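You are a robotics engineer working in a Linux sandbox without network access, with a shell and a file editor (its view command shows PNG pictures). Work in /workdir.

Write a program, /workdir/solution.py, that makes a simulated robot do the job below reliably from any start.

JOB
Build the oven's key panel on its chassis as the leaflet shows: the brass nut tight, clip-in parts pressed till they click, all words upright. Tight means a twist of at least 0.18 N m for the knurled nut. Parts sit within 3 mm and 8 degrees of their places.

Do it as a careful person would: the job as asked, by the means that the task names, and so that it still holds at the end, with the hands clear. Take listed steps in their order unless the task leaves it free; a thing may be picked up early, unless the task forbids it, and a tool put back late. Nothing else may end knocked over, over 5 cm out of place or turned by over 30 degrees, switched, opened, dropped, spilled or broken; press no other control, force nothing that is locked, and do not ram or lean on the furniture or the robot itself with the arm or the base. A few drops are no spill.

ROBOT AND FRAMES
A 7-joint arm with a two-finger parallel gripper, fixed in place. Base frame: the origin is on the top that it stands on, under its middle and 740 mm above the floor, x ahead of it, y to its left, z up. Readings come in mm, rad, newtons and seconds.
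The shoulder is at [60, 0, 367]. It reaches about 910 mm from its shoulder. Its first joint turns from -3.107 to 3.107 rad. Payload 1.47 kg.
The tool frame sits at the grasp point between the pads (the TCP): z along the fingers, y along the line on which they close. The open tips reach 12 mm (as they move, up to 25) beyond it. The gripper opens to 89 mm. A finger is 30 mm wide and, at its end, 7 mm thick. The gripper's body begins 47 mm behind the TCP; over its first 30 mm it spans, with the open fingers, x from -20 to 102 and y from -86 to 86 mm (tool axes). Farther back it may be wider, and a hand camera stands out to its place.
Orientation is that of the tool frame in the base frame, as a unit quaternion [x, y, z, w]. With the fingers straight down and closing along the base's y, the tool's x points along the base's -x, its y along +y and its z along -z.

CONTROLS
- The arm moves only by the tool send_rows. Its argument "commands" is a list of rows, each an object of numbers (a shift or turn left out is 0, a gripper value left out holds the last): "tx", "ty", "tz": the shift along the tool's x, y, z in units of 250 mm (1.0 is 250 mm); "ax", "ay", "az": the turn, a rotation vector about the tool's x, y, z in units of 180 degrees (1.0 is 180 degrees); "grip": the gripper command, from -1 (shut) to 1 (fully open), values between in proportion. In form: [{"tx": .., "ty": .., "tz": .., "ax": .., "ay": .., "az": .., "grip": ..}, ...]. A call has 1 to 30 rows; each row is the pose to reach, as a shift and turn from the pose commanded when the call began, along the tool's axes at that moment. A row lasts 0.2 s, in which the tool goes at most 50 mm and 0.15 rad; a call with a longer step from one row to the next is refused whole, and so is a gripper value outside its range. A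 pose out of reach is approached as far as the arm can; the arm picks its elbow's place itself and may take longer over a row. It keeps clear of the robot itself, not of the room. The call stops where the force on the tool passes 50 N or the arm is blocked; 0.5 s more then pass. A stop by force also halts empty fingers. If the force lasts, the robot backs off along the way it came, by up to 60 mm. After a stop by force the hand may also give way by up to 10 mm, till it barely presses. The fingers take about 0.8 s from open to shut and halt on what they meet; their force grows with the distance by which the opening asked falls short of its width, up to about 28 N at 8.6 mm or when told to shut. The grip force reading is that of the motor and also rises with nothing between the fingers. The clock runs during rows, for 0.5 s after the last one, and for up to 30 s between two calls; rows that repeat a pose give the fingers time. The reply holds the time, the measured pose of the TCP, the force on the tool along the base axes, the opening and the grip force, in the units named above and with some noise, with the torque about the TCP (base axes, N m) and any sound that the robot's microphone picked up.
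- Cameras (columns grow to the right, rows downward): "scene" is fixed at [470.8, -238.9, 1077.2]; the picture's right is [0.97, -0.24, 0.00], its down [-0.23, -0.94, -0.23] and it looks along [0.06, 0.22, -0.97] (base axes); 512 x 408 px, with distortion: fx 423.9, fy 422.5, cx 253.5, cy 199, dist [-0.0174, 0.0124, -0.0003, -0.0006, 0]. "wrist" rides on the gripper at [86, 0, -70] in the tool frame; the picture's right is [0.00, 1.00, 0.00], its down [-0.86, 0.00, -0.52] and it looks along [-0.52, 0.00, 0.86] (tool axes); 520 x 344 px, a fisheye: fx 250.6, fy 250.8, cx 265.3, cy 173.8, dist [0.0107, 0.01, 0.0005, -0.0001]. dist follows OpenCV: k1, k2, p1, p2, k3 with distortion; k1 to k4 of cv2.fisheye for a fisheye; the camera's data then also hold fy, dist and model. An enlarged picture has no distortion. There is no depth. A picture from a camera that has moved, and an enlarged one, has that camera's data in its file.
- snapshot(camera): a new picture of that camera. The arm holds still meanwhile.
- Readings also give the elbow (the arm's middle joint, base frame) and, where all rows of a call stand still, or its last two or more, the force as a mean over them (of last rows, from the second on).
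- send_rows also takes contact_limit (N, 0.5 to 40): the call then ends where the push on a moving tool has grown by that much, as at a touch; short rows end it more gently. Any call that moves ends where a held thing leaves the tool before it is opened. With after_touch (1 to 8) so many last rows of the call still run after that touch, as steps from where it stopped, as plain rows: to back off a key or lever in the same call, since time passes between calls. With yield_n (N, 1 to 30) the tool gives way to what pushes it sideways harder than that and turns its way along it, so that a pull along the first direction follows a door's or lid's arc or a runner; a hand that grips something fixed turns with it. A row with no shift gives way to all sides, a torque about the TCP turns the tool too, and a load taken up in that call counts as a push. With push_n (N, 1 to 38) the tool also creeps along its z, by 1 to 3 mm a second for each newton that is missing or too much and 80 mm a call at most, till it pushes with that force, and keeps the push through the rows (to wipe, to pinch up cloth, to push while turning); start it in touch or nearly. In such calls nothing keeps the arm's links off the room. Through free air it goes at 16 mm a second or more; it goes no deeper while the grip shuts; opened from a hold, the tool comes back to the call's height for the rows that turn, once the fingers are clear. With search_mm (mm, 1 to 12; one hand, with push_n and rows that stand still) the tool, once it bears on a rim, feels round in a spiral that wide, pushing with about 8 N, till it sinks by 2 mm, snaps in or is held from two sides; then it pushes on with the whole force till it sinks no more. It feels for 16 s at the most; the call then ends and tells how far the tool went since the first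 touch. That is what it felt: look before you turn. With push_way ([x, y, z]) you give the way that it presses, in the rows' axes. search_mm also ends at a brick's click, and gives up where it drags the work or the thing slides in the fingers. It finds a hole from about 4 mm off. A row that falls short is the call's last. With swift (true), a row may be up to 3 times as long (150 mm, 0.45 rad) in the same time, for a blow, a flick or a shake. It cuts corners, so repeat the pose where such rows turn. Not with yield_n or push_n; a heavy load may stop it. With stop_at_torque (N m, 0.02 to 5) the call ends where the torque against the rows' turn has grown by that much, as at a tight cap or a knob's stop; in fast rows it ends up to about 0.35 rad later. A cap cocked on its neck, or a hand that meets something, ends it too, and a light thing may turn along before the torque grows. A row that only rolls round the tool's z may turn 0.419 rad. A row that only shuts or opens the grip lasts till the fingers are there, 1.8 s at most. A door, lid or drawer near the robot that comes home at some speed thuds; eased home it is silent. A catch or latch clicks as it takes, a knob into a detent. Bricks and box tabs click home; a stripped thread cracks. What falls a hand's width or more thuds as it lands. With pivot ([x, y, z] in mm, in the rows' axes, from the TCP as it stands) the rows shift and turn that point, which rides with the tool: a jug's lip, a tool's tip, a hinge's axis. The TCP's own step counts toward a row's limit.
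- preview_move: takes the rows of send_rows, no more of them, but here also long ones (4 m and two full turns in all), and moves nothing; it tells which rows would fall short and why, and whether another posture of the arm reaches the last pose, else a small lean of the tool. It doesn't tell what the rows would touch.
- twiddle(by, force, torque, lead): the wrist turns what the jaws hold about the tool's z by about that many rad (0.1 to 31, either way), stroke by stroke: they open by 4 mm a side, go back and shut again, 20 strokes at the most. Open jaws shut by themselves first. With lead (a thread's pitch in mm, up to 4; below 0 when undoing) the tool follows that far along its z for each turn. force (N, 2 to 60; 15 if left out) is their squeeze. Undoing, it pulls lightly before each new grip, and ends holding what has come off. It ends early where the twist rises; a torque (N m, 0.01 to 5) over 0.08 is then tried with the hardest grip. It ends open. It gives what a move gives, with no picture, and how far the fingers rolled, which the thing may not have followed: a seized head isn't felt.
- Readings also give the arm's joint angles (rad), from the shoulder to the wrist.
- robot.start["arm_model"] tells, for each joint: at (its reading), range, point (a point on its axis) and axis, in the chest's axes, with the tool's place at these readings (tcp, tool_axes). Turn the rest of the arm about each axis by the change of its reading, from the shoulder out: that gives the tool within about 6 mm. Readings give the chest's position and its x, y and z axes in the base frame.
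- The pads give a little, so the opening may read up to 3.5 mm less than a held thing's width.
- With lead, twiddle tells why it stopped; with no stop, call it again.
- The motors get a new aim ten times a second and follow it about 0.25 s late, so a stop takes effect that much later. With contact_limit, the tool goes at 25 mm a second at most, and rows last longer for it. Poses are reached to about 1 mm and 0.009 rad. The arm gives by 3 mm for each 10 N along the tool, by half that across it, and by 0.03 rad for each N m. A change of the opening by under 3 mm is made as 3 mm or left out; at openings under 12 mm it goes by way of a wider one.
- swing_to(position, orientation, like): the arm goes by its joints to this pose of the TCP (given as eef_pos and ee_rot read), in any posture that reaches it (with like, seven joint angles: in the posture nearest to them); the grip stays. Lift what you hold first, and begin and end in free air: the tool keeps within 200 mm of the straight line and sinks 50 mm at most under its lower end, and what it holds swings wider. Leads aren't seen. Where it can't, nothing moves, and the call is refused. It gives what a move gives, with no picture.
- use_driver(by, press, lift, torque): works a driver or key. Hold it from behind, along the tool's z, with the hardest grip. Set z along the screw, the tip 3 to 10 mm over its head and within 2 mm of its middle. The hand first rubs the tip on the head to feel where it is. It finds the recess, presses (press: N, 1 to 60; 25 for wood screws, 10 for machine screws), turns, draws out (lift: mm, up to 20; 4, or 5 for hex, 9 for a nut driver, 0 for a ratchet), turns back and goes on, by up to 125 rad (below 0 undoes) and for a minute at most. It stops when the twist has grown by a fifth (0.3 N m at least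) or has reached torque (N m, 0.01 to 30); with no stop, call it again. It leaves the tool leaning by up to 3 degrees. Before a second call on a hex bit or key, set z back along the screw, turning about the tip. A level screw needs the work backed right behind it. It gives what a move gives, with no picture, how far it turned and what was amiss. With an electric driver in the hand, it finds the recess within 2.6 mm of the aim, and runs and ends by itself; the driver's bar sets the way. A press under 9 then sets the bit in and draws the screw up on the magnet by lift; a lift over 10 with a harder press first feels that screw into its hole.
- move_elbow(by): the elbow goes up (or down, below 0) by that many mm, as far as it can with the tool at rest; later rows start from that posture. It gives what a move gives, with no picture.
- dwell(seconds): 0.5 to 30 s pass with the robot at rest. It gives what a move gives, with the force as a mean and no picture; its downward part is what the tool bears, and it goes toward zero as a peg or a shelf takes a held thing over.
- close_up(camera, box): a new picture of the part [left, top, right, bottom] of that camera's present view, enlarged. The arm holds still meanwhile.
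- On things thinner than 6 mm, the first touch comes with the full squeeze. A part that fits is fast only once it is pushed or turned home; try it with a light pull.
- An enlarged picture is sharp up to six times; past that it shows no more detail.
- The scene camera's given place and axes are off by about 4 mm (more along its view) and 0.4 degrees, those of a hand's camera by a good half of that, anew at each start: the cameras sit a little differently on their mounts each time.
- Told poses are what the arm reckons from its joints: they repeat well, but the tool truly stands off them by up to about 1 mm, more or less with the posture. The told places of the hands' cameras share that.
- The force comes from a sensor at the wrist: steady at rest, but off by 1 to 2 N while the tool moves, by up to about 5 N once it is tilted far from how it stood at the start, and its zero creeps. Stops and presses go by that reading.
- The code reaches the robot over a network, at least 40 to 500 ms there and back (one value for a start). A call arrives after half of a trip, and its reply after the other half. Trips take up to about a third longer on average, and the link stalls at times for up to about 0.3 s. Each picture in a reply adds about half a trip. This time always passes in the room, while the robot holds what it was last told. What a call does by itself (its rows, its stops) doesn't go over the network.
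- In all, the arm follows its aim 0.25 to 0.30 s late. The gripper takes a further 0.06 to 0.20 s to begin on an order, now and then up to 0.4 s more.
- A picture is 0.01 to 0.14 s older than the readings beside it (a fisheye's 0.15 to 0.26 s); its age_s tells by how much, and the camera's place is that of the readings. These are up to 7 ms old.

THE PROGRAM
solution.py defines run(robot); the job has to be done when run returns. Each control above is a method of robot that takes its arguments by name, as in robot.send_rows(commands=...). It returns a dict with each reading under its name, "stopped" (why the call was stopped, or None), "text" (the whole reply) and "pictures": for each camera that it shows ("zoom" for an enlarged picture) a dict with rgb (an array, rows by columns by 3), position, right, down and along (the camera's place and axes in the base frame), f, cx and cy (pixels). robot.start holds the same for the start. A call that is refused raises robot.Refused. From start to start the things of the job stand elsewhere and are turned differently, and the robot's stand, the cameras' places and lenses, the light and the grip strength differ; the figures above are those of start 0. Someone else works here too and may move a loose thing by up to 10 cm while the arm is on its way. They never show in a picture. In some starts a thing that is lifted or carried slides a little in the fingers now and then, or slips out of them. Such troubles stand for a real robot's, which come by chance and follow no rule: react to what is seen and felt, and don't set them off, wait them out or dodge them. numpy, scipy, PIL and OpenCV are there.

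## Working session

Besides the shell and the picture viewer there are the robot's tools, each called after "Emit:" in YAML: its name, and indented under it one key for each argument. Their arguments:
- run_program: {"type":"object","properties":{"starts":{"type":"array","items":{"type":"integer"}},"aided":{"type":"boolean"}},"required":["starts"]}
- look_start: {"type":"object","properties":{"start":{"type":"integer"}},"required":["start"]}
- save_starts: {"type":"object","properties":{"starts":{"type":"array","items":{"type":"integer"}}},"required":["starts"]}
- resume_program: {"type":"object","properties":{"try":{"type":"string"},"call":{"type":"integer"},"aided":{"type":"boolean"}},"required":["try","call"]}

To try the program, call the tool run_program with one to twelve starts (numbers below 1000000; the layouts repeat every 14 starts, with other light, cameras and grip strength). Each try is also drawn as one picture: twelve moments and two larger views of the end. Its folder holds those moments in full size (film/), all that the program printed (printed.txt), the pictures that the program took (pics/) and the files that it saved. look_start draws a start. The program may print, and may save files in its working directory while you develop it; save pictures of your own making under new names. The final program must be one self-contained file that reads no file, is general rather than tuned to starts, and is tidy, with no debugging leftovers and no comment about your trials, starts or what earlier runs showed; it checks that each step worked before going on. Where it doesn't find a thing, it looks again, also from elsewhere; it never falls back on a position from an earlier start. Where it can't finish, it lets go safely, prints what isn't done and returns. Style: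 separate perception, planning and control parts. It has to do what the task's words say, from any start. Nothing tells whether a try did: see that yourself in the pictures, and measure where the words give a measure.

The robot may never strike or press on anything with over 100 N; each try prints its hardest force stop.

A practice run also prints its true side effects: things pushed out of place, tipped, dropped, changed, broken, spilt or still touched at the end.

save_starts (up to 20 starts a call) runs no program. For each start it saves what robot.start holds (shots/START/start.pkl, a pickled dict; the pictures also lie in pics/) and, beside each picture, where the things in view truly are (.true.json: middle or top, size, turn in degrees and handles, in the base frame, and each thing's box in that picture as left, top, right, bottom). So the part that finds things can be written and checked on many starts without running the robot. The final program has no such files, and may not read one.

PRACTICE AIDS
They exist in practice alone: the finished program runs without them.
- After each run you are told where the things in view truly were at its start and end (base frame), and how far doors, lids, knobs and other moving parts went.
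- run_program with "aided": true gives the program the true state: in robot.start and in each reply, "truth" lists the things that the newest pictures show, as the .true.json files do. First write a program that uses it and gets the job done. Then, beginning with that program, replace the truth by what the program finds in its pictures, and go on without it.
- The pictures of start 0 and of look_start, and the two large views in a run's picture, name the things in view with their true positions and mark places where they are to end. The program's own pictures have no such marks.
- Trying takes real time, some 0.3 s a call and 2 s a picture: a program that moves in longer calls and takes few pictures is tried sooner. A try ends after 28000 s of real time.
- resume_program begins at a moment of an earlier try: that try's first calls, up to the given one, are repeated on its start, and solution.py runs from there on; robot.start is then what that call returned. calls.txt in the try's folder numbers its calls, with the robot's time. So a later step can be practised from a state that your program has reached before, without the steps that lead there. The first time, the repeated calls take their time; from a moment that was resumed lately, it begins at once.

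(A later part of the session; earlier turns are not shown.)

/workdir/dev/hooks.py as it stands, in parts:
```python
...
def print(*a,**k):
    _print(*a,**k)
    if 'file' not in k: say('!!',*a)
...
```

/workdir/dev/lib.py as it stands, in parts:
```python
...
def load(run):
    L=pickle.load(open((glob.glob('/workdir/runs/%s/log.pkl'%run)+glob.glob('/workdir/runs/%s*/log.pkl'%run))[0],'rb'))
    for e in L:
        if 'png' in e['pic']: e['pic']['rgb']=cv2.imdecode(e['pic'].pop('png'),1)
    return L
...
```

Emit:
run_program:
  starts: [105,106,107,109,110,111,112,113,114,115,116,122]

```text
start 105: the program ran to its end; ended at 886 s after 466 calls; force stops 0; side effects: none; picture: runs/035_start105/film.png
truly, at the start (base frame, mm): scale ring middle [664.0, -10.0, 4.0], turned -110.0 degrees; coil spring middle [403.0, 161.0, 7.0], turned 172.0 degrees; coil spring middle [516.0, 227.0, 7.0], turned 101.0 degrees; display board middle [322.0, 6.0, 8.0], turned -40.0 degrees; display cover middle [264.0, 214.0, 10.0], turned 46.0 degrees; switch board middle [295.0, 111.0, 6.0], turned -80.0 degrees; key frame middle [174.0, -46.0, 9.0], turned 6.0 degrees; thaw key cap middle [765.0, 65.0, 8.0], turned -92.0 degrees; power key cap middle [589.0, -87.0, 8.0], turned 67.0 degrees; timer key cap middle [597.0, 123.0, 8.0], turned -32.0 degrees; minus key cap middle [755.0, 24.0, 8.0], turned -147.0 degrees; plate key cap middle [625.0, 49.0, 8.0], turned -18.0 degrees; plus key cap middle [400.0, 83.0, 8.0], turned 24.0 degrees; round beeper middle [275.0, -65.0, 7.0], turned 101.0 degrees; knurled nut middle [745.0, 154.0, 5.0], turned -169.0 degrees; timer knob middle [682.0, 152.0, 11.0], turned 179.0 degrees
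truly, at the end (base frame, mm): scale ring middle [500.0, 23.0, 28.0], turned -125.0 degrees; display cover middle [500.0, 165.0, 34.0], turned 0.0 degrees; key frame middle [500.0, 97.0, 33.0], turned -180.0 degrees; thaw key cap middle [474.0, 112.0, 44.0], turned 0.0 degrees; power key cap middle [500.0, 112.0, 44.0], turned 180.0 degrees; timer key cap middle [526.0, 112.0, 44.0], turned 0.0 degrees; minus key cap middle [474.0, 82.0, 44.0], turned -180.0 degrees; plate key cap middle [500.0, 82.0, 44.0], turned 0.0 degrees; plus key cap middle [526.0, 82.0, 44.0], turned 0.0 degrees; round beeper middle [466.0, 49.0, 31.0], turned 101.0 degrees; timer knob middle [500.0, 23.0, 43.0], turned -151.0 degrees; stop key cap middle [475.0, -18.0, 33.0], turned 0.0 degrees; start key cap middle [525.0, -18.0, 33.0], turned 0.0 degrees; open button middle [500.0, -51.0, 33.0], turned 0.0 degrees; leaflet middle [420.0, 399.0, 133.0], turned 6.0 degrees
switch board: it is not where it was seen
The key panel is built, with the nut tight and 15 clicks heard.

start 106: the program ran to its end; ended at 944 s after 509 calls; force stops 0; side effects: none; picture: runs/035_start106/film.png
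truly, at the start (base frame, mm): scale ring middle [861.0, 30.0, 4.0], turned 84.0 degrees; coil spring middle [598.0, 247.0, 7.0], turned -44.0 degrees; coil spring middle [242.0, 66.0, 7.0], turned -180.0 degrees; display board middle [410.0, 32.0, 8.0], turned -113.0 degrees; display cover middle [222.0, 147.0, 10.0], turned -6.0 degrees; switch board middle [379.0, -65.0, 6.0], turned -127.0 degrees; key frame middle [217.0, 268.0, 9.0], turned -148.0 degrees; thaw key cap middle [502.0, 245.0, 8.0], turned 13.0 degrees; power key cap middle [748.0, 100.0, 8.0], turned 105.0 degrees; timer key cap middle [642.0, 278.0, 8.0], turned -24.0 degrees; minus key cap middle [822.0, 127.0, 8.0], turned -17.0 degrees; plate key cap middle [676.0, -60.0, 8.0], turned 85.0 degrees; plus key cap middle [775.0, 25.0, 8.0], turned -155.0 degrees; round beeper middle [353.0, -133.0, 7.0], turned 16.0 degrees; knurled nut middle [711.0, 42.0, 5.0], turned 32.0 degrees; timer knob middle [660.0, 117.0, 11.0], turned 70.0 degrees
truly, at the end (base frame, mm): scale ring middle [550.0, 23.0, 28.0], turned 54.0 degrees; display cover middle [550.0, 165.0, 34.0], turned 0.0 degrees; key frame middle [550.0, 97.0, 33.0], turned -180.0 degrees; thaw key cap middle [524.0, 112.0, 44.0], turned 0.0 degrees; power key cap middle [550.0, 112.0, 44.0], turned -180.0 degrees; timer key cap middle [576.0, 112.0, 44.0], turned 0.0 degrees; minus key cap middle [524.0, 83.0, 44.0], turned 0.0 degrees; plate key cap middle [550.0, 83.0, 44.0], turned 180.0 degrees; plus key cap middle [576.0, 83.0, 44.0], turned 0.0 degrees; round beeper middle [516.0, 49.0, 31.0], turned -12.0 degrees; timer knob middle [550.0, 23.0, 43.0], turned 70.0 degrees; stop key cap middle [525.0, -18.0, 33.0], turned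 0.0 degrees; start key cap middle [575.0, -18.0, 33.0], turned 0.0 degrees; open button middle [550.0, -51.0, 33.0], turned 0.0 degrees; leaflet middle [525.0, 414.0, 133.0], turned 2.0 degrees
right spring: it slipped out of the fingers
The key panel is built, with the nut tight and 15 clicks heard.

start 107: the program ran to its end; ended at 839 s after 449 calls; force stops 0; side effects: none; picture: runs/035_start107/film.png
truly, at the start (base frame, mm): scale ring middle [742.0, 180.0, 4.0], turned 160.0 degrees; coil spring middle [214.0, 212.0, 7.0], turned -117.0 degrees; display board middle [380.0, 216.0, 8.0], turned -18.0 degrees; display cover middle [242.0, 291.0, 10.0], turned 14.0 degrees; switch board middle [413.0, 124.0, 6.0], turned 55.0 degrees; key frame middle [285.0, 162.0, 9.0], turned -99.0 degrees; thaw key cap middle [774.0, -23.0, 8.0], turned 48.0 degrees; power key cap middle [436.0, -42.0, 8.0], turned -42.0 degrees; timer key cap middle [568.0, -47.0, 8.0], turned -71.0 degrees; minus key cap middle [813.0, 27.0, 8.0], turned 88.0 degrees; plate key cap middle [772.0, 301.0, 8.0], turned 168.0 degrees; plus key cap middle [726.0, -9.0, 8.0], turned -169.0 degrees; round beeper middle [489.0, 269.0, 7.0], turned 169.0 degrees; knurled nut middle [821.0, 167.0, 5.0], turned -43.0 degrees; timer knob middle [741.0, 55.0, 11.0], turned -76.0 degrees; stop key cap middle [663.0, 228.0, 9.0], turned -13.0 degrees
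truly, at the end (base frame, mm): scale ring middle [550.0, 73.0, 28.0], turned 100.0 degrees; display cover middle [550.0, 215.0, 34.0], turned 0.0 degrees; key frame middle [550.0, 147.0, 33.0], turned 0.0 degrees; thaw key cap middle [524.0, 162.0, 44.0], turned 0.0 degrees; power key cap middle [550.0, 162.0, 44.0], turned 0.0 degrees; timer key cap middle [576.0, 162.0, 44.0], turned 0.0 degrees; minus key cap middle [524.0, 133.0, 44.0], turned 180.0 degrees; plate key cap middle [550.0, 133.0, 44.0], turned -180.0 degrees; plus key cap middle [576.0, 133.0, 44.0], turned 180.0 degrees; round beeper middle [516.0, 99.0, 31.0], turned 79.0 degrees; timer knob middle [550.0, 73.0, 43.0], turned -61.0 degrees; stop key cap middle [525.0, 32.0, 33.0], turned 0.0 degrees; start key cap middle [575.0, 32.0, 33.0], turned 0.0 degrees; open button middle [550.0, -1.0, 33.0], turned 0.0 degrees; leaflet middle [526.0, 444.0, 133.0], turned -2.0 degrees
right spring: it slid in the fingers
The key panel is built, with the nut tight and 15 clicks heard.

start 109: the program ran to its end; ended at 957 s after 496 calls; force stops 0; side effects: none; picture: runs/035_start109/film.png
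truly, at the start (base frame, mm): scale ring middle [853.0, -190.0, 4.0], turned 0.0 degrees; coil spring middle [224.0, -150.0, 7.0], turned -128.0 degrees; coil spring middle [189.0, -288.0, 7.0], turned 120.0 degrees; display board middle [91.0, -253.0, 8.0], turned -109.0 degrees; display cover middle [272.0, -92.0, 10.0], turned -171.0 degrees; switch board middle [418.0, -373.0, 6.0], turned 82.0 degrees; key frame middle [267.0, -211.0, 9.0], turned -175.0 degrees; thaw key cap middle [784.0, -299.0, 8.0], turned -22.0 degrees; power key cap middle [700.0, -266.0, 8.0], turned -84.0 degrees; timer key cap middle [469.0, -24.0, 8.0], turned -151.0 degrees; minus key cap middle [664.0, -53.0, 8.0], turned 83.0 degrees; plate key cap middle [529.0, -132.0, 8.0], turned 89.0 degrees; plus key cap middle [703.0, -159.0, 8.0], turned -92.0 degrees; round beeper middle [672.0, -329.0, 7.0], turned 57.0 degrees; knurled nut middle [791.0, -248.0, 5.0], turned -97.0 degrees; timer knob middle [584.0, -163.0, 11.0], turned -135.0 degrees
truly, at the end (base frame, mm): scale ring middle [450.0, -227.0, 28.0], turned -15.0 degrees; display cover middle [450.0, -85.0, 34.0], turned -180.0 degrees; key frame middle [450.0, -153.0, 33.0], turned 0.0 degrees; thaw key cap middle [424.0, -138.0, 44.0], turned 0.0 degrees; power key cap middle [450.0, -138.0, 44.0], turned 0.0 degrees; timer key cap middle [476.0, -138.0, 44.0], turned -180.0 degrees; minus key cap middle [424.0, -167.0, 44.0], turned -180.0 degrees; plate key cap middle [450.0, -167.0, 44.0], turned 0.0 degrees; plus key cap middle [476.0, -167.0, 44.0], turned -180.0 degrees; round beeper middle [416.0, -201.0, 31.0], turned 102.0 degrees; timer knob middle [450.0, -227.0, 43.0], turned -135.0 degrees; stop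 key cap middle [425.0, -268.0, 33.0], turned 0.0 degrees; start key cap middle [475.0, -268.0, 33.0], turned 0.0 degrees; open button middle [450.0, -301.0, 33.0], turned 0.0 degrees; leaflet middle [419.0, 142.0, 133.0], turned 5.0 degrees
white cap: its print can't be read
The key panel is built, with the nut tight and 15 clicks heard.

start 110: the program ran to its end; ended at 1081 s after 537 calls; force stops 0; side effects: none; picture: runs/035_start110/film.png
truly, at the start (base frame, mm): scale ring middle [867.0, 112.0, 4.0], turned -121.0 degrees; coil spring middle [259.0, 270.0, 7.0], turned 33.0 degrees; coil spring middle [515.0, -55.0, 7.0], turned -174.0 degrees; display board middle [247.0, 66.0, 8.0], turned -57.0 degrees; display cover middle [354.0, 256.0, 10.0], turned -38.0 degrees; switch board middle [353.0, 66.0, 6.0], turned 177.0 degrees; key frame middle [211.0, -45.0, 9.0], turned -77.0 degrees; thaw key cap middle [639.0, 165.0, 8.0], turned 132.0 degrees; power key cap middle [599.0, 33.0, 8.0], turned 15.0 degrees; timer key cap middle [607.0, -73.0, 8.0], turned -173.0 degrees; minus key cap middle [656.0, 293.0, 8.0], turned 173.0 degrees; plate key cap middle [750.0, 290.0, 8.0], turned -132.0 degrees; plus key cap middle [687.0, -46.0, 8.0], turned 52.0 degrees; round beeper middle [151.0, 29.0, 7.0], turned -157.0 degrees; knurled nut middle [689.0, 33.0, 5.0], turned 12.0 degrees; timer knob middle [716.0, 147.0, 11.0], turned -171.0 degrees
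truly, at the end (base frame, mm): scale ring middle [500.0, 73.0, 28.0], turned -121.0 degrees; display cover middle [500.0, 215.0, 34.0], turned 0.0 degrees; key frame middle [500.0, 147.0, 33.0], turned -180.0 degrees; thaw key cap middle [474.0, 162.0, 44.0], turned -180.0 degrees; power key cap middle [500.0, 161.0, 44.0], turned 0.0 degrees; timer key cap middle [526.0, 162.0, 44.0], turned -180.0 degrees; minus key cap middle [474.0, 133.0, 44.0], turned 0.0 degrees; plate key cap middle [500.0, 133.0, 44.0], turned 180.0 degrees; plus key cap middle [526.0, 133.0, 44.0], turned 0.0 degrees; round beeper middle [466.0, 99.0, 31.0], turned 68.0 degrees; timer knob middle [500.0, 73.0, 43.0], turned -127.0 degrees; stop key cap middle [475.0, 32.0, 33.0], turned 0.0 degrees; start key cap middle [525.0, 32.0, 33.0], turned 0.0 degrees; open button middle [500.0, -1.0, 33.0], turned 0.0 degrees; leaflet middle [507.0, 453.0, 133.0], turned -4.0 degrees
key frame: it slipped out of the fingers
white cap: it slipped out of the fingers
The key panel is built, with the nut tight and 15 clicks heard.

start 111: the program ran to its end; ended at 900 s after 484 calls; force stops 0; side effects: none; picture: runs/035_start111/film.png
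truly, at the start (base frame, mm): scale ring middle [701.0, -116.0, 4.0], turned 91.0 degrees; coil spring middle [181.0, 13.0, 7.0], turned -69.0 degrees; coil spring middle [432.0, 59.0, 7.0], turned 102.0 degrees; display board middle [392.0, 186.0, 8.0], turned 48.0 degrees; display cover middle [250.0, 232.0, 10.0], turned 34.0 degrees; switch board middle [516.0, -122.0, 6.0], turned -152.0 degrees; key frame middle [325.0, 95.0, 9.0], turned -10.0 degrees; thaw key cap middle [657.0, 133.0, 8.0], turned -175.0 degrees; power key cap middle [742.0, 180.0, 8.0], turned 87.0 degrees; timer key cap middle [726.0, 9.0, 8.0], turned -152.0 degrees; minus key cap middle [878.0, 32.0, 8.0], turned -31.0 degrees; plate key cap middle [811.0, 33.0, 8.0], turned -106.0 degrees; plus key cap middle [738.0, -31.0, 8.0], turned -15.0 degrees; round beeper middle [647.0, 50.0, 7.0], turned 60.0 degrees; knurled nut middle [843.0, 179.0, 5.0], turned -66.0 degrees; timer knob middle [660.0, -23.0, 11.0], turned -78.0 degrees
truly, at the end (base frame, mm): scale ring middle [550.0, 23.0, 28.0], turned 175.0 degrees; display cover middle [550.0, 165.0, 34.0], turned 0.0 degrees; key frame middle [550.0, 97.0, 33.0], turned 0.0 degrees; thaw key cap middle [524.0, 111.0, 44.0], turned -180.0 degrees; power key cap middle [550.0, 111.0, 44.0], turned 0.0 degrees; timer key cap middle [576.0, 112.0, 44.0], turned -180.0 degrees; minus key cap middle [524.0, 82.0, 44.0], turned 0.0 degrees; plate key cap middle [550.0, 83.0, 44.0], turned 0.0 degrees; plus key cap middle [576.0, 82.0, 44.0], turned 0.0 degrees; round beeper middle [516.0, 49.0, 31.0], turned 76.0 degrees; timer knob middle [550.0, 23.0, 43.0], turned -107.0 degrees; stop key cap middle [525.0, -18.0, 33.0], turned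 0.0 degrees; start key cap middle [575.0, -18.0, 33.0], turned 0.0 degrees; open button middle [550.0, -51.0, 33.0], turned 0.0 degrees; leaflet middle [555.0, 387.0, 133.0], turned 1.0 degrees
scale ring: it is not where it was seen
scale ring: it slipped out of the fingers
The key panel is built, with the nut tight and 15 clicks heard.

start 112: the program ran to its end; ended at 974 s after 477 calls; force stops 0; side effects: none; picture: runs/035_start112/film.png
truly, at the start (base frame, mm): scale ring middle [666.0, -140.0, 4.0], turned -133.0 degrees; coil spring middle [357.0, 104.0, 7.0], turned -128.0 degrees; coil spring middle [382.0, -185.0, 7.0], turned 143.0 degrees; display board middle [437.0, 72.0, 8.0], turned 54.0 degrees; display cover middle [278.0, 84.0, 10.0], turned 118.0 degrees; switch board middle [224.0, -107.0, 6.0], turned 50.0 degrees; key frame middle [359.0, -79.0, 9.0], turned 104.0 degrees; thaw key cap middle [649.0, -8.0, 8.0], turned -150.0 degrees; power key cap middle [627.0, 183.0, 8.0], turned 52.0 degrees; timer key cap middle [784.0, 49.0, 8.0], turned -6.0 degrees; minus key cap middle [717.0, 50.0, 8.0], turned 141.0 degrees; plate key cap middle [437.0, -48.0, 8.0], turned -118.0 degrees; plus key cap middle [471.0, -68.0, 8.0], turned -94.0 degrees; round beeper middle [465.0, 4.0, 7.0], turned -56.0 degrees; knurled nut middle [774.0, -69.0, 5.0], turned -44.0 degrees; timer knob middle [748.0, 166.0, 11.0], turned -39.0 degrees
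truly, at the end (base frame, mm): scale ring middle [550.0, -27.0, 28.0], turned 137.0 degrees; display cover middle [550.0, 115.0, 34.0], turned 180.0 degrees; key frame middle [550.0, 47.0, 33.0], turned 180.0 degrees; thaw key cap middle [524.0, 62.0, 44.0], turned -180.0 degrees; power key cap middle [550.0, 62.0, 44.0], turned -180.0 degrees; timer key cap middle [576.0, 62.0, 44.0], turned 0.0 degrees; minus key cap middle [524.0, 33.0, 44.0], turned -180.0 degrees; plate key cap middle [550.0, 33.0, 44.0], turned -180.0 degrees; plus key cap middle [576.0, 33.0, 44.0], turned -180.0 degrees; round beeper middle [516.0, -1.0, 31.0], turned -57.0 degrees; timer knob middle [550.0, -27.0, 43.0], turned 21.0 degrees; stop key cap middle [525.0, -68.0, 33.0], turned 0.0 degrees; start key cap middle [575.0, -68.0, 33.0], turned 0.0 degrees; open button middle [550.0, -101.0, 33.0], turned 0.0 degrees; leaflet middle [510.0, 319.0, 133.0], turned 2.0 degrees
The key panel is built, with the nut tight and 15 clicks heard.

start 113: the program ran to its end; ended at 1034 s after 515 calls; force stops 0; side effects: none; picture: runs/035_start113/film.png
truly, at the start (base frame, mm): scale ring middle [690.0, 50.0, 4.0], turned -49.0 degrees; coil spring middle [497.0, -34.0, 7.0], turned 55.0 degrees; coil spring middle [358.0, 26.0, 7.0], turned 109.0 degrees; display board middle [350.0, 145.0, 8.0], turned -58.0 degrees; display cover middle [148.0, 371.0, 10.0], turned 85.0 degrees; switch board middle [185.0, 196.0, 6.0], turned -120.0 degrees; key frame middle [261.0, 29.0, 9.0], turned -175.0 degrees; thaw key cap middle [630.0, 275.0, 8.0], turned 90.0 degrees; power key cap middle [412.0, -74.0, 8.0], turned -112.0 degrees; timer key cap middle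 [599.0, 107.0, 8.0], turned -108.0 degrees; minus key cap middle [688.0, -18.0, 8.0], turned 156.0 degrees; plate key cap middle [539.0, 98.0, 8.0], turned -33.0 degrees; plus key cap middle [740.0, 288.0, 8.0], turned -169.0 degrees; round beeper middle [248.0, 175.0, 7.0], turned -82.0 degrees; knurled nut middle [788.0, 257.0, 5.0], turned 88.0 degrees; timer knob middle [783.0, 73.0, 11.0], turned 60.0 degrees
truly, at the end (base frame, mm): scale ring middle [450.0, 73.0, 28.0], turned -160.0 degrees; display cover middle [450.0, 215.0, 34.0], turned 0.0 degrees; key frame middle [450.0, 147.0, 33.0], turned 0.0 degrees; thaw key cap middle [424.0, 161.0, 44.0], turned -180.0 degrees; power key cap middle [450.0, 161.0, 44.0], turned 0.0 degrees; timer key cap middle [476.0, 162.0, 44.0], turned 0.0 degrees; minus key cap middle [424.0, 132.0, 44.0], turned 180.0 degrees; plate key cap middle [450.0, 132.0, 44.0], turned 0.0 degrees; plus key cap middle [476.0, 132.0, 44.0], turned 180.0 degrees; round beeper middle [416.0, 99.0, 31.0], turned -113.0 degrees; timer knob middle [450.0, 73.0, 43.0], turned 45.0 degrees; stop key cap middle [425.0, 32.0, 33.0], turned 0.0 degrees; start key cap middle [475.0, 32.0, 33.0], turned 0.0 degrees; open button middle [450.0, -1.0, 33.0], turned 0.0 degrees; leaflet middle [465.0, 432.0, 133.0], turned -3.0 degrees
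scale ring: it is not where it was seen
key frame: it slipped out of the fingers
The key panel is built, with the nut tight and 15 clicks heard.

start 114: the program ran to its end; ended at 983 s after 523 calls; force stops 0; side effects: none; picture: runs/035_start114/film.png
truly, at the start (base frame, mm): scale ring middle [778.0, 80.0, 4.0], turned -127.0 degrees; coil spring middle [592.0, -25.0, 7.0], turned 79.0 degrees; coil spring middle [265.0, -105.0, 7.0], turned -132.0 degrees; display board middle [482.0, 227.0, 8.0], turned 178.0 degrees; display cover middle [286.0, 65.0, 10.0], turned 6.0 degrees; switch board middle [240.0, 167.0, 6.0], turned 166.0 degrees; key frame middle [192.0, -24.0, 9.0], turned 30.0 degrees; thaw key cap middle [611.0, 153.0, 8.0], turned -15.0 degrees; power key cap middle [351.0, 142.0, 8.0], turned -144.0 degrees; timer key cap middle [637.0, -87.0, 8.0], turned 142.0 degrees; minus key cap middle [621.0, 23.0, 8.0], turned 112.0 degrees; plate key cap middle [760.0, 190.0, 8.0], turned 144.0 degrees; plus key cap middle [583.0, 71.0, 8.0], turned 140.0 degrees; round beeper middle [423.0, 17.0, 7.0], turned -10.0 degrees; knurled nut middle [772.0, -70.0, 5.0], turned 146.0 degrees; timer knob middle [678.0, 232.0, 11.0], turned 163.0 degrees
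truly, at the end (base frame, mm): scale ring middle [500.0, 23.0, 28.0], turned 144.0 degrees; display cover middle [500.0, 165.0, 34.0], turned 0.0 degrees; key frame middle [500.0, 97.0, 33.0], turned -180.0 degrees; thaw key cap middle [474.0, 112.0, 44.0], turned 0.0 degrees; power key cap middle [500.0, 112.0, 44.0], turned -180.0 degrees; timer key cap middle [526.0, 112.0, 44.0], turned 180.0 degrees; minus key cap middle [474.0, 83.0, 44.0], turned -180.0 degrees; plate key cap middle [500.0, 83.0, 44.0], turned -180.0 degrees; plus key cap middle [526.0, 83.0, 44.0], turned 180.0 degrees; round beeper middle [466.0, 49.0, 31.0], turned -11.0 degrees; timer knob middle [500.0, 23.0, 43.0], turned 103.0 degrees; stop key cap middle [475.0, -18.0, 33.0], turned 0.0 degrees; start key cap middle [525.0, -18.0, 33.0], turned 0.0 degrees; open button middle [500.0, -51.0, 33.0], turned 0.0 degrees; leaflet middle [453.0, 404.0, 133.0], turned 2.0 degrees
display board: its print can't be read
The key panel is built, with the nut tight and 15 clicks heard.

start 115: the program ran to its end; ended at 1322 s after 641 calls; force stops 0; side effects: none; picture: runs/035_start115/film.png
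truly, at the start (base frame, mm): scale ring middle [636.0, 56.0, 4.0], turned -14.0 degrees; coil spring middle [330.0, 130.0, 7.0], turned -94.0 degrees; coil spring middle [528.0, 102.0, 7.0], turned -89.0 degrees; display board middle [167.0, -26.0, 8.0], turned -180.0 degrees; display cover middle [157.0, 258.0, 10.0], turned -77.0 degrees; switch board middle [162.0, 120.0, 6.0], turned -134.0 degrees; key frame middle [277.0, 253.0, 9.0], turned -63.0 degrees; thaw key cap middle [352.0, 198.0, 8.0], turned 34.0 degrees; power key cap middle [735.0, 52.0, 8.0], turned 42.0 degrees; timer key cap middle [605.0, 211.0, 8.0], turned -92.0 degrees; minus key cap middle [681.0, 183.0, 8.0], turned 17.0 degrees; plate key cap middle [438.0, 308.0, 8.0], turned -106.0 degrees; plus key cap middle [747.0, 160.0, 8.0], turned 15.0 degrees; round beeper middle [234.0, -45.0, 7.0], turned -156.0 degrees; knurled nut middle [754.0, 274.0, 5.0], turned -170.0 degrees; timer knob middle [574.0, -55.0, 11.0], turned -117.0 degrees
truly, at the end (base frame, mm): scale ring middle [450.0, 73.0, 28.0], turned -29.0 degrees; display cover middle [450.0, 215.0, 34.0], turned -180.0 degrees; key frame middle [450.0, 147.0, 33.0], turned 0.0 degrees; thaw key cap middle [424.0, 161.0, 44.0], turned 0.0 degrees; power key cap middle [450.0, 161.0, 44.0], turned 0.0 degrees; timer key cap middle [476.0, 162.0, 44.0], turned 0.0 degrees; minus key cap middle [424.0, 133.0, 44.0], turned 0.0 degrees; plate key cap middle [450.0, 133.0, 44.0], turned 0.0 degrees; plus key cap middle [476.0, 133.0, 44.0], turned 0.0 degrees; round beeper middle [416.0, 99.0, 31.0], turned -126.0 degrees; timer knob middle [450.0, 73.0, 43.0], turned -132.0 degrees; stop key cap middle [425.0, 32.0,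 33.0], turned 0.0 degrees; start key cap middle [475.0, 32.0, 33.0], turned 0.0 degrees; open button middle [450.0, -1.0, 33.0], turned 0.0 degrees; leaflet middle [441.0, 453.0, 133.0], turned -1.0 degrees
left spring: it slid in the fingers
left spring: it slid in the fingers
left spring: it slid in the fingers
left spring: it slid in the fingers
left spring: it slid in the fingers
left spring: it slid in the fingers
left spring: it slid in the fingers
left spring: it slid in the fingers
left spring: it slid in the fingers
left spring: it slid in the fingers
yellow cap: its print can't be read
The key panel is built, with the nut tight and 15 clicks heard.

start 116: the program ran to its end; ended at 906 s after 464 calls; force stops 0; side effects: none; picture: runs/035_start116/film.png
truly, at the start (base frame, mm): scale ring middle [305.0, -63.0, 4.0], turned -76.0 degrees; coil spring middle [408.0, 120.0, 7.0], turned 35.0 degrees; coil spring middle [277.0, -158.0, 7.0], turned -96.0 degrees; display board middle [323.0, 122.0, 8.0], turned -83.0 degrees; display cover middle [375.0, 16.0, 10.0], turned 179.0 degrees; switch board middle [177.0, 184.0, 6.0], turned -130.0 degrees; key frame middle [220.0, 39.0, 9.0], turned 97.0 degrees; thaw key cap middle [771.0, 2.0, 8.0], turned 77.0 degrees; power key cap middle [772.0, 57.0, 8.0], turned -110.0 degrees; timer key cap middle [847.0, 3.0, 8.0], turned -72.0 degrees; minus key cap middle [741.0, 163.0, 8.0], turned -131.0 degrees; plate key cap middle [800.0, -138.0, 8.0], turned -73.0 degrees; plus key cap middle [673.0, -152.0, 8.0], turned -141.0 degrees; round beeper middle [599.0, -62.0, 7.0], turned -109.0 degrees; knurled nut middle [583.0, 196.0, 5.0], turned -146.0 degrees; timer knob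 middle [680.0, -38.0, 11.0], turned 68.0 degrees
truly, at the end (base frame, mm): scale ring middle [500.0, -27.0, 28.0], turned -150.0 degrees; display cover middle [500.0, 115.0, 34.0], turned -180.0 degrees; key frame middle [500.0, 47.0, 33.0], turned 180.0 degrees; thaw key cap middle [474.0, 62.0, 44.0], turned 180.0 degrees; power key cap middle [500.0, 62.0, 44.0], turned 0.0 degrees; timer key cap middle [526.0, 62.0, 44.0], turned -180.0 degrees; minus key cap middle [474.0, 33.0, 44.0], turned -180.0 degrees; plate key cap middle [500.0, 33.0, 44.0], turned 180.0 degrees; plus key cap middle [526.0, 33.0, 44.0], turned -180.0 degrees; round beeper middle [466.0, -1.0, 31.0], turned -123.0 degrees; timer knob middle [500.0, -27.0, 43.0], turned 39.0 degrees; stop key cap middle [475.0, -68.0, 33.0], turned 0.0 degrees; start key cap middle [525.0, -68.0, 33.0], turned 0.0 degrees; open button middle [500.0, -101.0, 33.0], turned 0.0 degrees; leaflet middle [510.0, 341.0, 133.0], turned -1.0 degrees
display board: it slipped out of the fingers
The key panel is built, with the nut tight and 15 clicks heard.

start 122: the program ran to its end; ended at 1118 s after 554 calls; force stops 0; side effects: none; picture: runs/035_start122/film.png
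truly, at the start (base frame, mm): scale ring middle [598.0, 277.0, 4.0], turned 169.0 degrees; coil spring middle [694.0, 114.0, 7.0], turned -144.0 degrees; display board middle [637.0, 52.0, 8.0], turned 119.0 degrees; display cover middle [893.0, 62.0, 10.0], turned 99.0 degrees; switch board middle [837.0, 214.0, 6.0], turned -106.0 degrees; key frame middle [718.0, 177.0, 9.0], turned 171.0 degrees; thaw key cap middle [219.0, 109.0, 8.0], turned -179.0 degrees; power key cap middle [221.0, 232.0, 8.0], turned -72.0 degrees; timer key cap middle [401.0, 55.0, 8.0], turned -101.0 degrees; minus key cap middle [371.0, 159.0, 8.0], turned 55.0 degrees; plate key cap middle [236.0, 184.0, 8.0], turned -9.0 degrees; plus key cap middle [281.0, 103.0, 8.0], turned -13.0 degrees; round beeper middle [764.0, 95.0, 7.0], turned -163.0 degrees; knurled nut middle [324.0, 241.0, 5.0], turned -59.0 degrees; timer knob middle [150.0, 252.0, 11.0], turned 9.0 degrees; stop key cap middle [298.0, -34.0, 9.0], turned -115.0 degrees
truly, at the end (base frame, mm): scale ring middle [500.0, 176.0, 28.0], turned -71.0 degrees; display cover middle [500.0, 35.0, 34.0], turned 0.0 degrees; key frame middle [500.0, 103.0, 33.0], turned 180.0 degrees; thaw key cap middle [526.0, 88.0, 44.0], turned 0.0 degrees; power key cap middle [500.0, 88.0, 44.0], turned -180.0 degrees; timer key cap middle [474.0, 88.0, 44.0], turned -180.0 degrees; minus key cap middle [526.0, 117.0, 44.0], turned -180.0 degrees; plate key cap middle [500.0, 117.0, 44.0], turned 0.0 degrees; plus key cap middle [474.0, 117.0, 44.0], turned 0.0 degrees; round beeper middle [534.0, 151.0, 31.0], turned -118.0 degrees; timer knob middle [500.0, 177.0, 43.0], turned -67.0 degrees; stop key cap middle [525.0, 218.0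, 33.0], turned -180.0 degrees; start key cap middle [475.0, 218.0, 33.0], turned 180.0 degrees; open button middle [500.0, 251.0, 33.0], turned 180.0 degrees; leaflet middle [622.0, -157.0, 133.0], turned 177.0 degrees
knurled nut: it slipped out of the fingers
blue cap: it slipped out of the fingers
white cap: it slipped out of the fingers
The key panel is built, with the nut tight and 15 clicks heard.
```

```bash
cd /workdir && ls runs/035_start115/pics | head -5; ls runs/035_start115/pics | wc -l; grep -n "close_up\|snapshot" runs/035_start115/calls.txt | sed -n '28,85p' | tr '\n' ';'; cat runs/035_start115/pics/$(ls runs/035_start115/pics | grep json | sed -n 40p)
```

```text
000_scene.json
000_scene.png
000_wrist.json
000_wrist.png
005_wrist.json
270
124:124 275.9 s close_up;128:128 286.1 s close_up;137:137 300.0 s close_up;141:141 305.4 s close_up;144:144 310.1 s close_up;147:147 315.3 s close_up;154:154 327.6 s close_up;159:159 333.8 s close_up;162:162 338.1 s close_up;165:165 344.9 s close_up;173:173 362.0 s close_up;176:176 366.5 s close_up;179:179 372.5 s close_up;187:187 389.5 s close_up;190:190 394.0 s close_up;193:193 399.9 s close_up;201:201 416.9 s close_up;204:204 421.5 s close_up;207:207 427.5 s close_up;215:215 444.3 s close_up;218:218 449.1 s close_up;221:221 455.1 s close_up;229:229 472.3 s close_up;232:232 476.9 s close_up;235:235 482.9 s close_up;243:243 500.0 s close_up;246:246 504.7 s close_up;249:249 510.8 s close_up;257:257 527.5 s close_up;260:260 531.9 s close_up;263:263 537.9 s close_up;271:271 554.8 s close_up;274:274 559.4 s close_up;277:277 565.6 s close_up;285:285 582.6 s close_up;288:288 587.2 s close_up;291:291 593.2 s close_up;299:299 610.0 s close_up;302:302 614.7 s close_up;305:305 620.7 s close_up;312:312 631.9 s close_up;316:316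 637.1 s close_up;326:326 655.8 s close_up;329:329 660.0 s close_up;332:332 665.7 s close_up;339:339 676.6 s close_up;343:343 682.6 s close_up;353:353 702.7 s close_up;356:356 707.0 s close_up;359:359 712.6 s close_up;370:370 879.3 s close_up;374:374 885.2 s close_up;377:377 889.9 s close_up;380:380 896.6 s close_up;388:388 910.1 s close_up;393:393 916.8 s close_up;396:396 921.4 s close_up;399:399 928.9 s close_up;{"position": [441.5, -133.9, 130.4], "right": [-0.9656, -0.2602, 0.003], "down": [-0.2213, 0.8272, 0.5166], "along": [-0.1367, 0.4981, -0.8563], "f": 1591.5, "cx": 275.1, "cy": 179.7, "age_s": 0.252}
```

```bash
cd /workdir && ls runs/035_start115/pics | grep png | sed -n '30,75p' | tr '\n' ' '; cat mont.py
```

```text
163_zoom.png 167_zoom.png 177_zoom.png 182_zoom.png 185_zoom.png 188_zoom.png 196_zoom.png 201_zoom.png 205_zoom.png 208_zoom.png 217_zoom.png 220_zoom.png 223_zoom.png 232_zoom.png 235_zoom.png 239_zoom.png 247_zoom.png 251_zoom.png 254_zoom.png 263_zoom.png 266_zoom.png 269_zoom.png 278_zoom.png 281_zoom.png 284_zoom.png 293_zoom.png 296_zoom.png 299_zoom.png 308_zoom.png 311_zoom.png 314_zoom.png 323_zoom.png 326_zoom.png 329_zoom.png 338_zoom.png 341_zoom.png 344_zoom.png 353_zoom.png 356_zoom.png 359_zoom.png 366_zoom.png 370_zoom.png 381_zoom.png 384_zoom.png 387_zoom.png 395_zoom.png import sys,cv2,numpy as np
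def mont(files,out,cols=3,scale=1.0,label=True):
    ims=[cv2.imread(f) if isinstance(f,str) else f for f in files]
    ims=[cv2.resize(i,None,fx=scale,fy=scale,interpolation=cv2.INTER_CUBIC if scale>1 else cv2.INTER_AREA) for i in ims]
    h=max(i.shape[0] for i in ims); w=max(i.shape[1] for i in ims)
    rows=(len(ims)+cols-1)//cols
    M=np.zeros((rows*h,cols*w,3),np.uint8)
    for k,i in enumerate(ims):
        if label and isinstance(files[k],str): cv2.putText(i,files[k].split('/')[-1][:-4],(3,14),0,0.5,(0,255,255),1)
        M[k//cols*h:k//cols*h+i.shape[0],k%cols*w:k%cols*w+i.shape[1]]=i
    cv2.imwrite(out,M)
if __name__=='__main__':
    mont(sys.argv[4:],sys.argv[1],int(sys.argv[2]),float(sys.argv[3]))
```

```bash
cd /workdir/runs/035_start115/pics && python3 ../../../mont.py ../../../v/a.png 4 0.62 205_zoom.png 208_zoom.png 220_zoom.png 223_zoom.png 235_zoom.png 239_zoom.png 251_zoom.png 254_zoom.png 341_zoom.png 344_zoom.png 356_zoom.png 359_zoom.png
```

```text
(no output)
```

View /workdir/v/a.png

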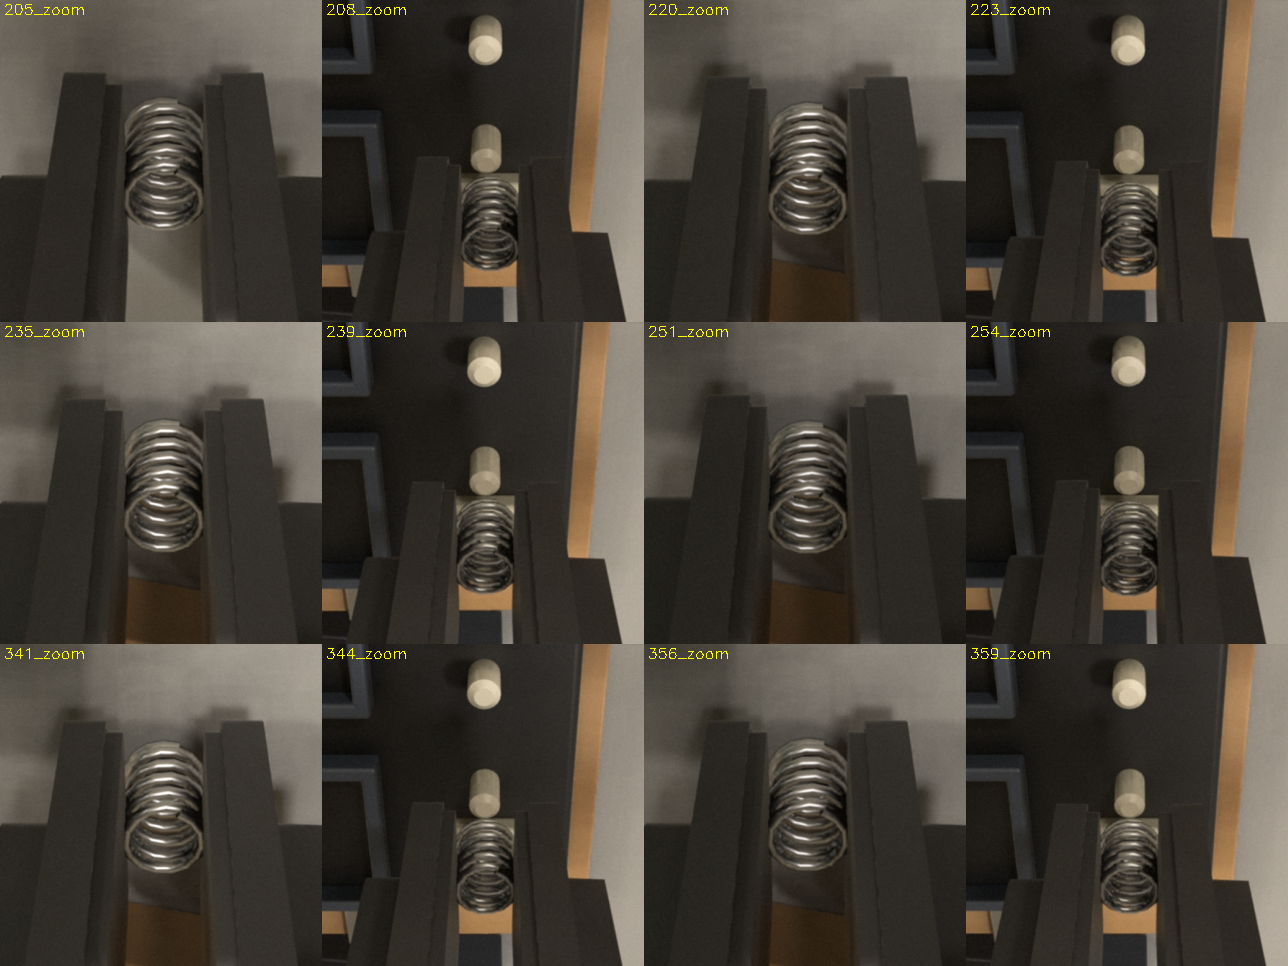

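```bash
cd /workdir && export OMP_NUM_THREADS=1 && sed -n 1,30p dev/t25.py | cut -c1-220; grep -l has_slid dev/*.py; ls runs/035_start115/pics | grep png | sed -n '1,14p' | tr '\n' ' '; cat runs/035_start115/pics/000_wrist.json; python3 -c "
import pickle;d=pickle.load(open('runs/033_start101/state0.pkl','rb'));print(d['start'].keys(), d['chassis'])"
```

```text
exec(open('/workdir/dev/lib.py').read())
import time
def world(run,k=0):
    parts=leaflet_steps(); P={p.name:p for p in parts}
    d=pickle.load(open('%s/state%d.pkl'%(run,k),'rb')); kin=Kinematics(d['start'])
    fix=d['fix'] if len(d['fix'])==4 else d['fix'][:1]+[d['chassis']@flat_pose(0,-224)]+d['fix'][1:]
    sc=Scene(d['chassis'],d['table'],-224.0,list(zip([ROBOT_STAND,WALL]+[s[0] for s in SHEETS],fix)),{P[k]:T for k,T in d['loose'].items()},[P[k] for k in d['fitted']])
    return parts,sc,kin,Planner(kin,sc)
def do_carry(pl,part,g,goal,msg):
    t=time.time(); start=shifted(g.place,15*UP); j=pl.kinematics.follow((start@g.hold)[None],g.joints[None])[0][0]
    path=pl.carry(part,g,j,start,goal)
    if path is None:
        msg.append('second'); start=backed(start@g.hold,75)@inverse(g.hold); j=pl.kinematics.follow((start@g.hold)[None],g.joints[None])[0][0]
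        path=pl.carry(part,g,j,start,goal)
    if path is None: msg.append('NO PATH %.1fs'%(time.time()-t)); return pl.reachable([goal@g.hold])[0][0]
    A=pl.kinematics.trace(path,j)
    msg.append('%d rows %.0fmm top %.0f q2 %.1f q4 %.1f %.1fs'%(len(path),np.linalg.norm(np.diff(path[:,:2,3],axis=0),axis=1).sum(),(path@inverse(g.hold))[:,2,3].max(),A[-1,2],A[-1,4],time.time()-t))
    return A[-1]
def job(pl,part,j,msg):
    sc=pl.scene
    for _ in range(5):
        t=time.time(); g=pl.grasp(part,j)
        if g is None: msg.append('NO GRASP'); return j
        msg.append('| %s c%.1f p%.0f %.1fs'%('D' if g.direct else 'I',g.cost,np.degrees(np.arcsin(g.tool[2,0])),time.time()-t)); sc.loose.pop(part)
        if g.direct: return do_carry(pl,part,g,shifted(sc.seat(part),(part.body.entry+9)*UP),msg)
        t=time.time(); st=shifted(g.place,15*UP); spot=pl.rest_spot(part,g,pl.kinematics.follow((st@g.hold)[None],g.joints[None])[0][0],st,[])
        if spot is None: msg.append('NO SPOT'); return j
        msg.append('spot %.1fs p%.0f'%(time.time()-t,np.degrees(np.arcsin((g.landing[0]@g.hold)[2,0]))))
        j=do_carry(pl,part,g,shifted(spot@g.landing[0],30*UP),msg); sc.loose[part]=spot@g.landing[1]
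    msg.append('LOOP'); return j
dev/hooks.py
000_scene.png 000_wrist.png 005_wrist.png 009_zoom.png 012_zoom.png 016_zoom.png 020_zoom.png 023_zoom.png 027_wrist.png 032_zoom.png 033_zoom.png 038_zoom.png 039_zoom.png 044_zoom.png {"position": [157.4, 271.7, 337.1], "right": [0.0012, 1.0, -0.0011], "down": [0.8556, -0.0004, 0.5178], "along": [0.5178, -0.0016, -0.8556], "f": 250.6, "cx": 265.3, "cy": 173.8, "fy": 250.8, "dist": [0.0107, 0.01, 0.0005, -0.0001], "model": "fisheye", "age_s": 0.241}dict_keys(['stopped', 'text', 'time', 'eef_pos', 'ee_rot', 'wrist_force', 'ft_torque', 'opening', 'grasp_force', 'joint angles', 'elbow', 'chest position', 'chest axes', 'pictures', 'arm_model']) [[ 9.99999804e-01  2.87657524e-04 -5.56706844e-04  4.49769123e+02]
 [-2.87941578e-04  9.99999828e-01 -5.10226927e-04  1.13439062e+02]
 [ 5.56559977e-04  5.10387125e-04  9.99999715e-01  2.39999765e+01]
 [ 0.00000000e+00  0.00000000e+00  0.00000000e+00  1.00000000e+00]]
```

```bash
cd /workdir && export OMP_NUM_THREADS=1 && cat dev/lib.py | cut -c1-200; ls runs | sed 's/_start.*//' | uniq -c | tr '\n' ' '; grep -c SLID runs/0{18,23,24,25,26,27,28,29,30,31,32,33}_*/trace.txt 2>/dev/null | grep -v ':0' | tr '\n' ' '; sed -n 60,76p runs/033_start101/trace.txt | cut -c1-200
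```

```text
import glob,pickle,sys
for f in sorted(glob.glob('/workdir/src/*.py')): exec(compile(open(f).read(),f,'exec'))
np.set_printoptions(precision=2,suppress=True,linewidth=170)
sys.path.insert(0,'/workdir')
from mont import mont
def load(run):
    L=pickle.load(open((glob.glob('/workdir/runs/%s/log.pkl'%run)+glob.glob('/workdir/runs/%s*/log.pkl'%run))[0],'rb'))
    for e in L:
        if 'png' in e['pic']: e['pic']['rgb']=cv2.imdecode(e['pic'].pop('png'),1)
    return L
def draw(view,edges,in_cam,scale=1,trust=None,im=None):
    if im is None: im=cv2.resize(view.rgb[:,:,::-1].astype('u1'),None,fx=scale,fy=scale,interpolation=cv2.INTER_CUBIC)
    m,s,n=view.edge_pixels(edges,in_cam)
    for k,(a,b) in enumerate(zip(m-s*.6,m+s*.6)):
        if np.abs(a).max()>5000: continue
        c=(0,255,0) if edges.outline[k] else (255,255,0)
        if trust is not None and trust[k]<0.3: c=(0,0,255)
        cv2.line(im,tuple(int(x) for x in ((a+.5)*scale-.5)*16),tuple(int(x) for x in ((b+.5)*scale-.5)*16),c,1,cv2.LINE_AA,4)
    return im
def bundle(views,build,x0,sig,incam,rounds=((14,8),(10,4),(6,2),(4,1.2),(3,1.0),(3,1.0)),hide=None):
    """x: dict of params. build(x)->Shape; incam(x,i)->pose of shape in camera i"""
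    keys=list(x0); v0=np.array([x0[k] for k in keys],float); v=v0.copy(); sg=np.array([sig.get(k,sig.get('*')) for k in keys])
    D=lambda v: dict(zip(keys,v))
    for reach,spread in rounds:
        x=D(v); sh=build(x); ms=[]
        for i,vw in enumerate(views):
            T=incam(x,i); e=sh.seen_from(inverse(T)[:3,3],cull=False); keep=(e.weight>0)&vw.shows(vw.pixels(apply(T,e.points)))
            if hide is not None: keep&=~hide(i,apply(T,e.points))
            ms.append((Matches(vw,e.pick(keep),T,reach),keep))
        def miss(x,sh,only=None):
            out=[]
            for i,(m,keep) in enumerate(ms):
                T=incam(x,i)
                out.append(m.misses(T,None if sh is None else sh.seen_from(inverse(T)[:3,3],cull=False).points[keep]))
            return np.concatenate(out)
        r0=miss(x,None); J=np.zeros((len(r0),len(v)))
        for j,k in enumerate(keys):
            d=v.copy(); d[j]+=1e-3; x1=D(d)
            J[:,j]=(miss(x1,build(x1) if not k.startswith('_') else None)-r0)/1e-3
        dv=np.zeros(len(v)); off=np.concatenate([m.offset for m,_ in ms]); st=np.concatenate([m.strength for m,_ in ms]); wt=np.concatenate([m.edges.weight for m,_ in ms])
        for it in range(8):
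            gap=off-(r0+J@dv)[:,None]; clear=st**2/(st**2+.15**2); close=1/(1+(gap/spread)**2)**2
            b=np.argmax(np.sqrt(st)*clear*close,1)[:,None]; tk=lambda a:np.take_along_axis(a,b,1)[:,0]
            w=tk(clear*close)*wt/0.5**2
            H=J.T@(J*w[:,None])+np.diag(1/sg**2); dv=np.linalg.solve(H,J.T@(w*(tk(off)-r0))-(v-v0)/sg**2)
        v=v+dv; g=tk(off)-r0-J@dv
        print('reach',reach,'rms %.2f'%np.sqrt((w*g**2).sum()/w.sum()),'inl %.2f'%((w*.25).sum()/wt.sum()))
    return D(v),dict(zip(keys,np.sqrt(np.diag(np.linalg.inv(H)))))
      1 002       1 003       1 004       1 005       1 006       1 007       1 008       1 009       1 010      12 011       1 012       1 013       6 014       1 015       1 016       6 017      12 018       4 019       6 020       8 021       8 022      12 023      12 024      12 025       1 026       2 028       6 029       5 030       3 031       4 032      12 033       7 034      12 035 runs/018_start43/trace.txt:1 runs/018_start44/trace.txt:1 runs/018_start50/trace.txt:4 runs/018_start51/trace.txt:1 runs/023_start59/trace.txt:1 runs/023_start68/trace.txt:2 runs/024_start71/trace.txt:2 runs/024_start72/trace.txt:1 runs/024_start77/trace.txt:1 runs/024_start81/trace.txt:2 runs/025_start85/trace.txt:1 runs/025_start87/trace.txt:1 runs/029_start13/trace.txt:1 runs/029_start4/trace.txt:3 runs/033_start101/trace.txt:1 runs/033_start104/trace.txt:1 runs/033_start95/trace.txt:1  57 swing_to  travel/swing t=125.7 p=[259.5, -52.2, 100.9] F=[-0.1, 0.2, -0.4] T=[-0.03, 0.0, 0.0] o=23.9 g=0 
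 58 send_rows persist/take t=127.1 p=[244.0, -47.5, 55.9] F=[0.0, -0.1, -0.3] T=[0.02, 0.01, -0.01] o=23.9 g=0 
 59 close_up #23 take/sight beeper
  sight beeper  q 0.64 True [-1.65  0.39] 0.0 at [232.39 -44.58  -0.04]
grasp beeper direct False cost 8.1 open 24 [-0.26 -0.04  0.    2.87  0.    0.66  0.  ]
 60 send_rows take/close_on t=129.7 p=[233.2, -44.7, 30.7] F=[0.4, 0.2, -0.3] T=[-0.01, 0.07, 0.01] o=23.9 g=0 
 61 send_rows take/close_on t=130.9 p=[234.0, -44.7, 30.7] F=[0.1, 0.1, -0.3] T=[-0.02, 0.02, 0.01] o=14.0 g=28 
 62 send_rows take/close_on t=132.0 p=[233.2, -44.5, 45.6] F=[0.2, -0.1, -0.1] T=[0.01, 0.02, -0.01] o=14.0 g=28 
  carry (17, '315 mm', 'top 30') [-0.25  0.19 -0.    2.93  0.02  0.37 -0.01]
 63 send_rows set_down/carry t=137.1 p=[346.0, 248.7, 60.4] F=[0.3, 0.0, -0.4] T=[0.0, 0.05, -0.01] o=14.0 g=28 
 64 send_rows set_down/feel t=141.3 p=[346.4, 249.0, 30.7] F=[0.3, 0.1, 0.4] T=[-0.01, 0.02, 0.0] o=14.0 g=28 STOP 
  >> touch [-70.89 149.53 -24.01] [0.  0.1 0.8] []
 65 send_rows persist/set_down t=142.4 p=[346.3, 248.9, 30.6] F=[0.2, 0.1, -0.1] T=[-0.01, 0.04, 0.0] o=22.8 g=0 
 66 send_rows persist/set_down t=143.7 p=[371.1, 255.2, 101.3] F=[0.1, 0.2, -0.2] T=[-0.02, 0.03, 0.01] o=22.8 g=0 
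 67 swing_to  travel/swing t=145.3 p=[344.6, 248.8, 106.2] F=[-0.1, 0.1, 0.1] T=[-0.01, -0.03, 0.0] o=22.8 g=0 
 68 send_rows persist/take t=146.8 p=[344.1, 248.4, 58.5] F=[0.2, 0.0, 0.0] T=[0.01, 0.02, 0.0] o=22.8 g=0 
 69 close_up #24 take/sight beeper
```

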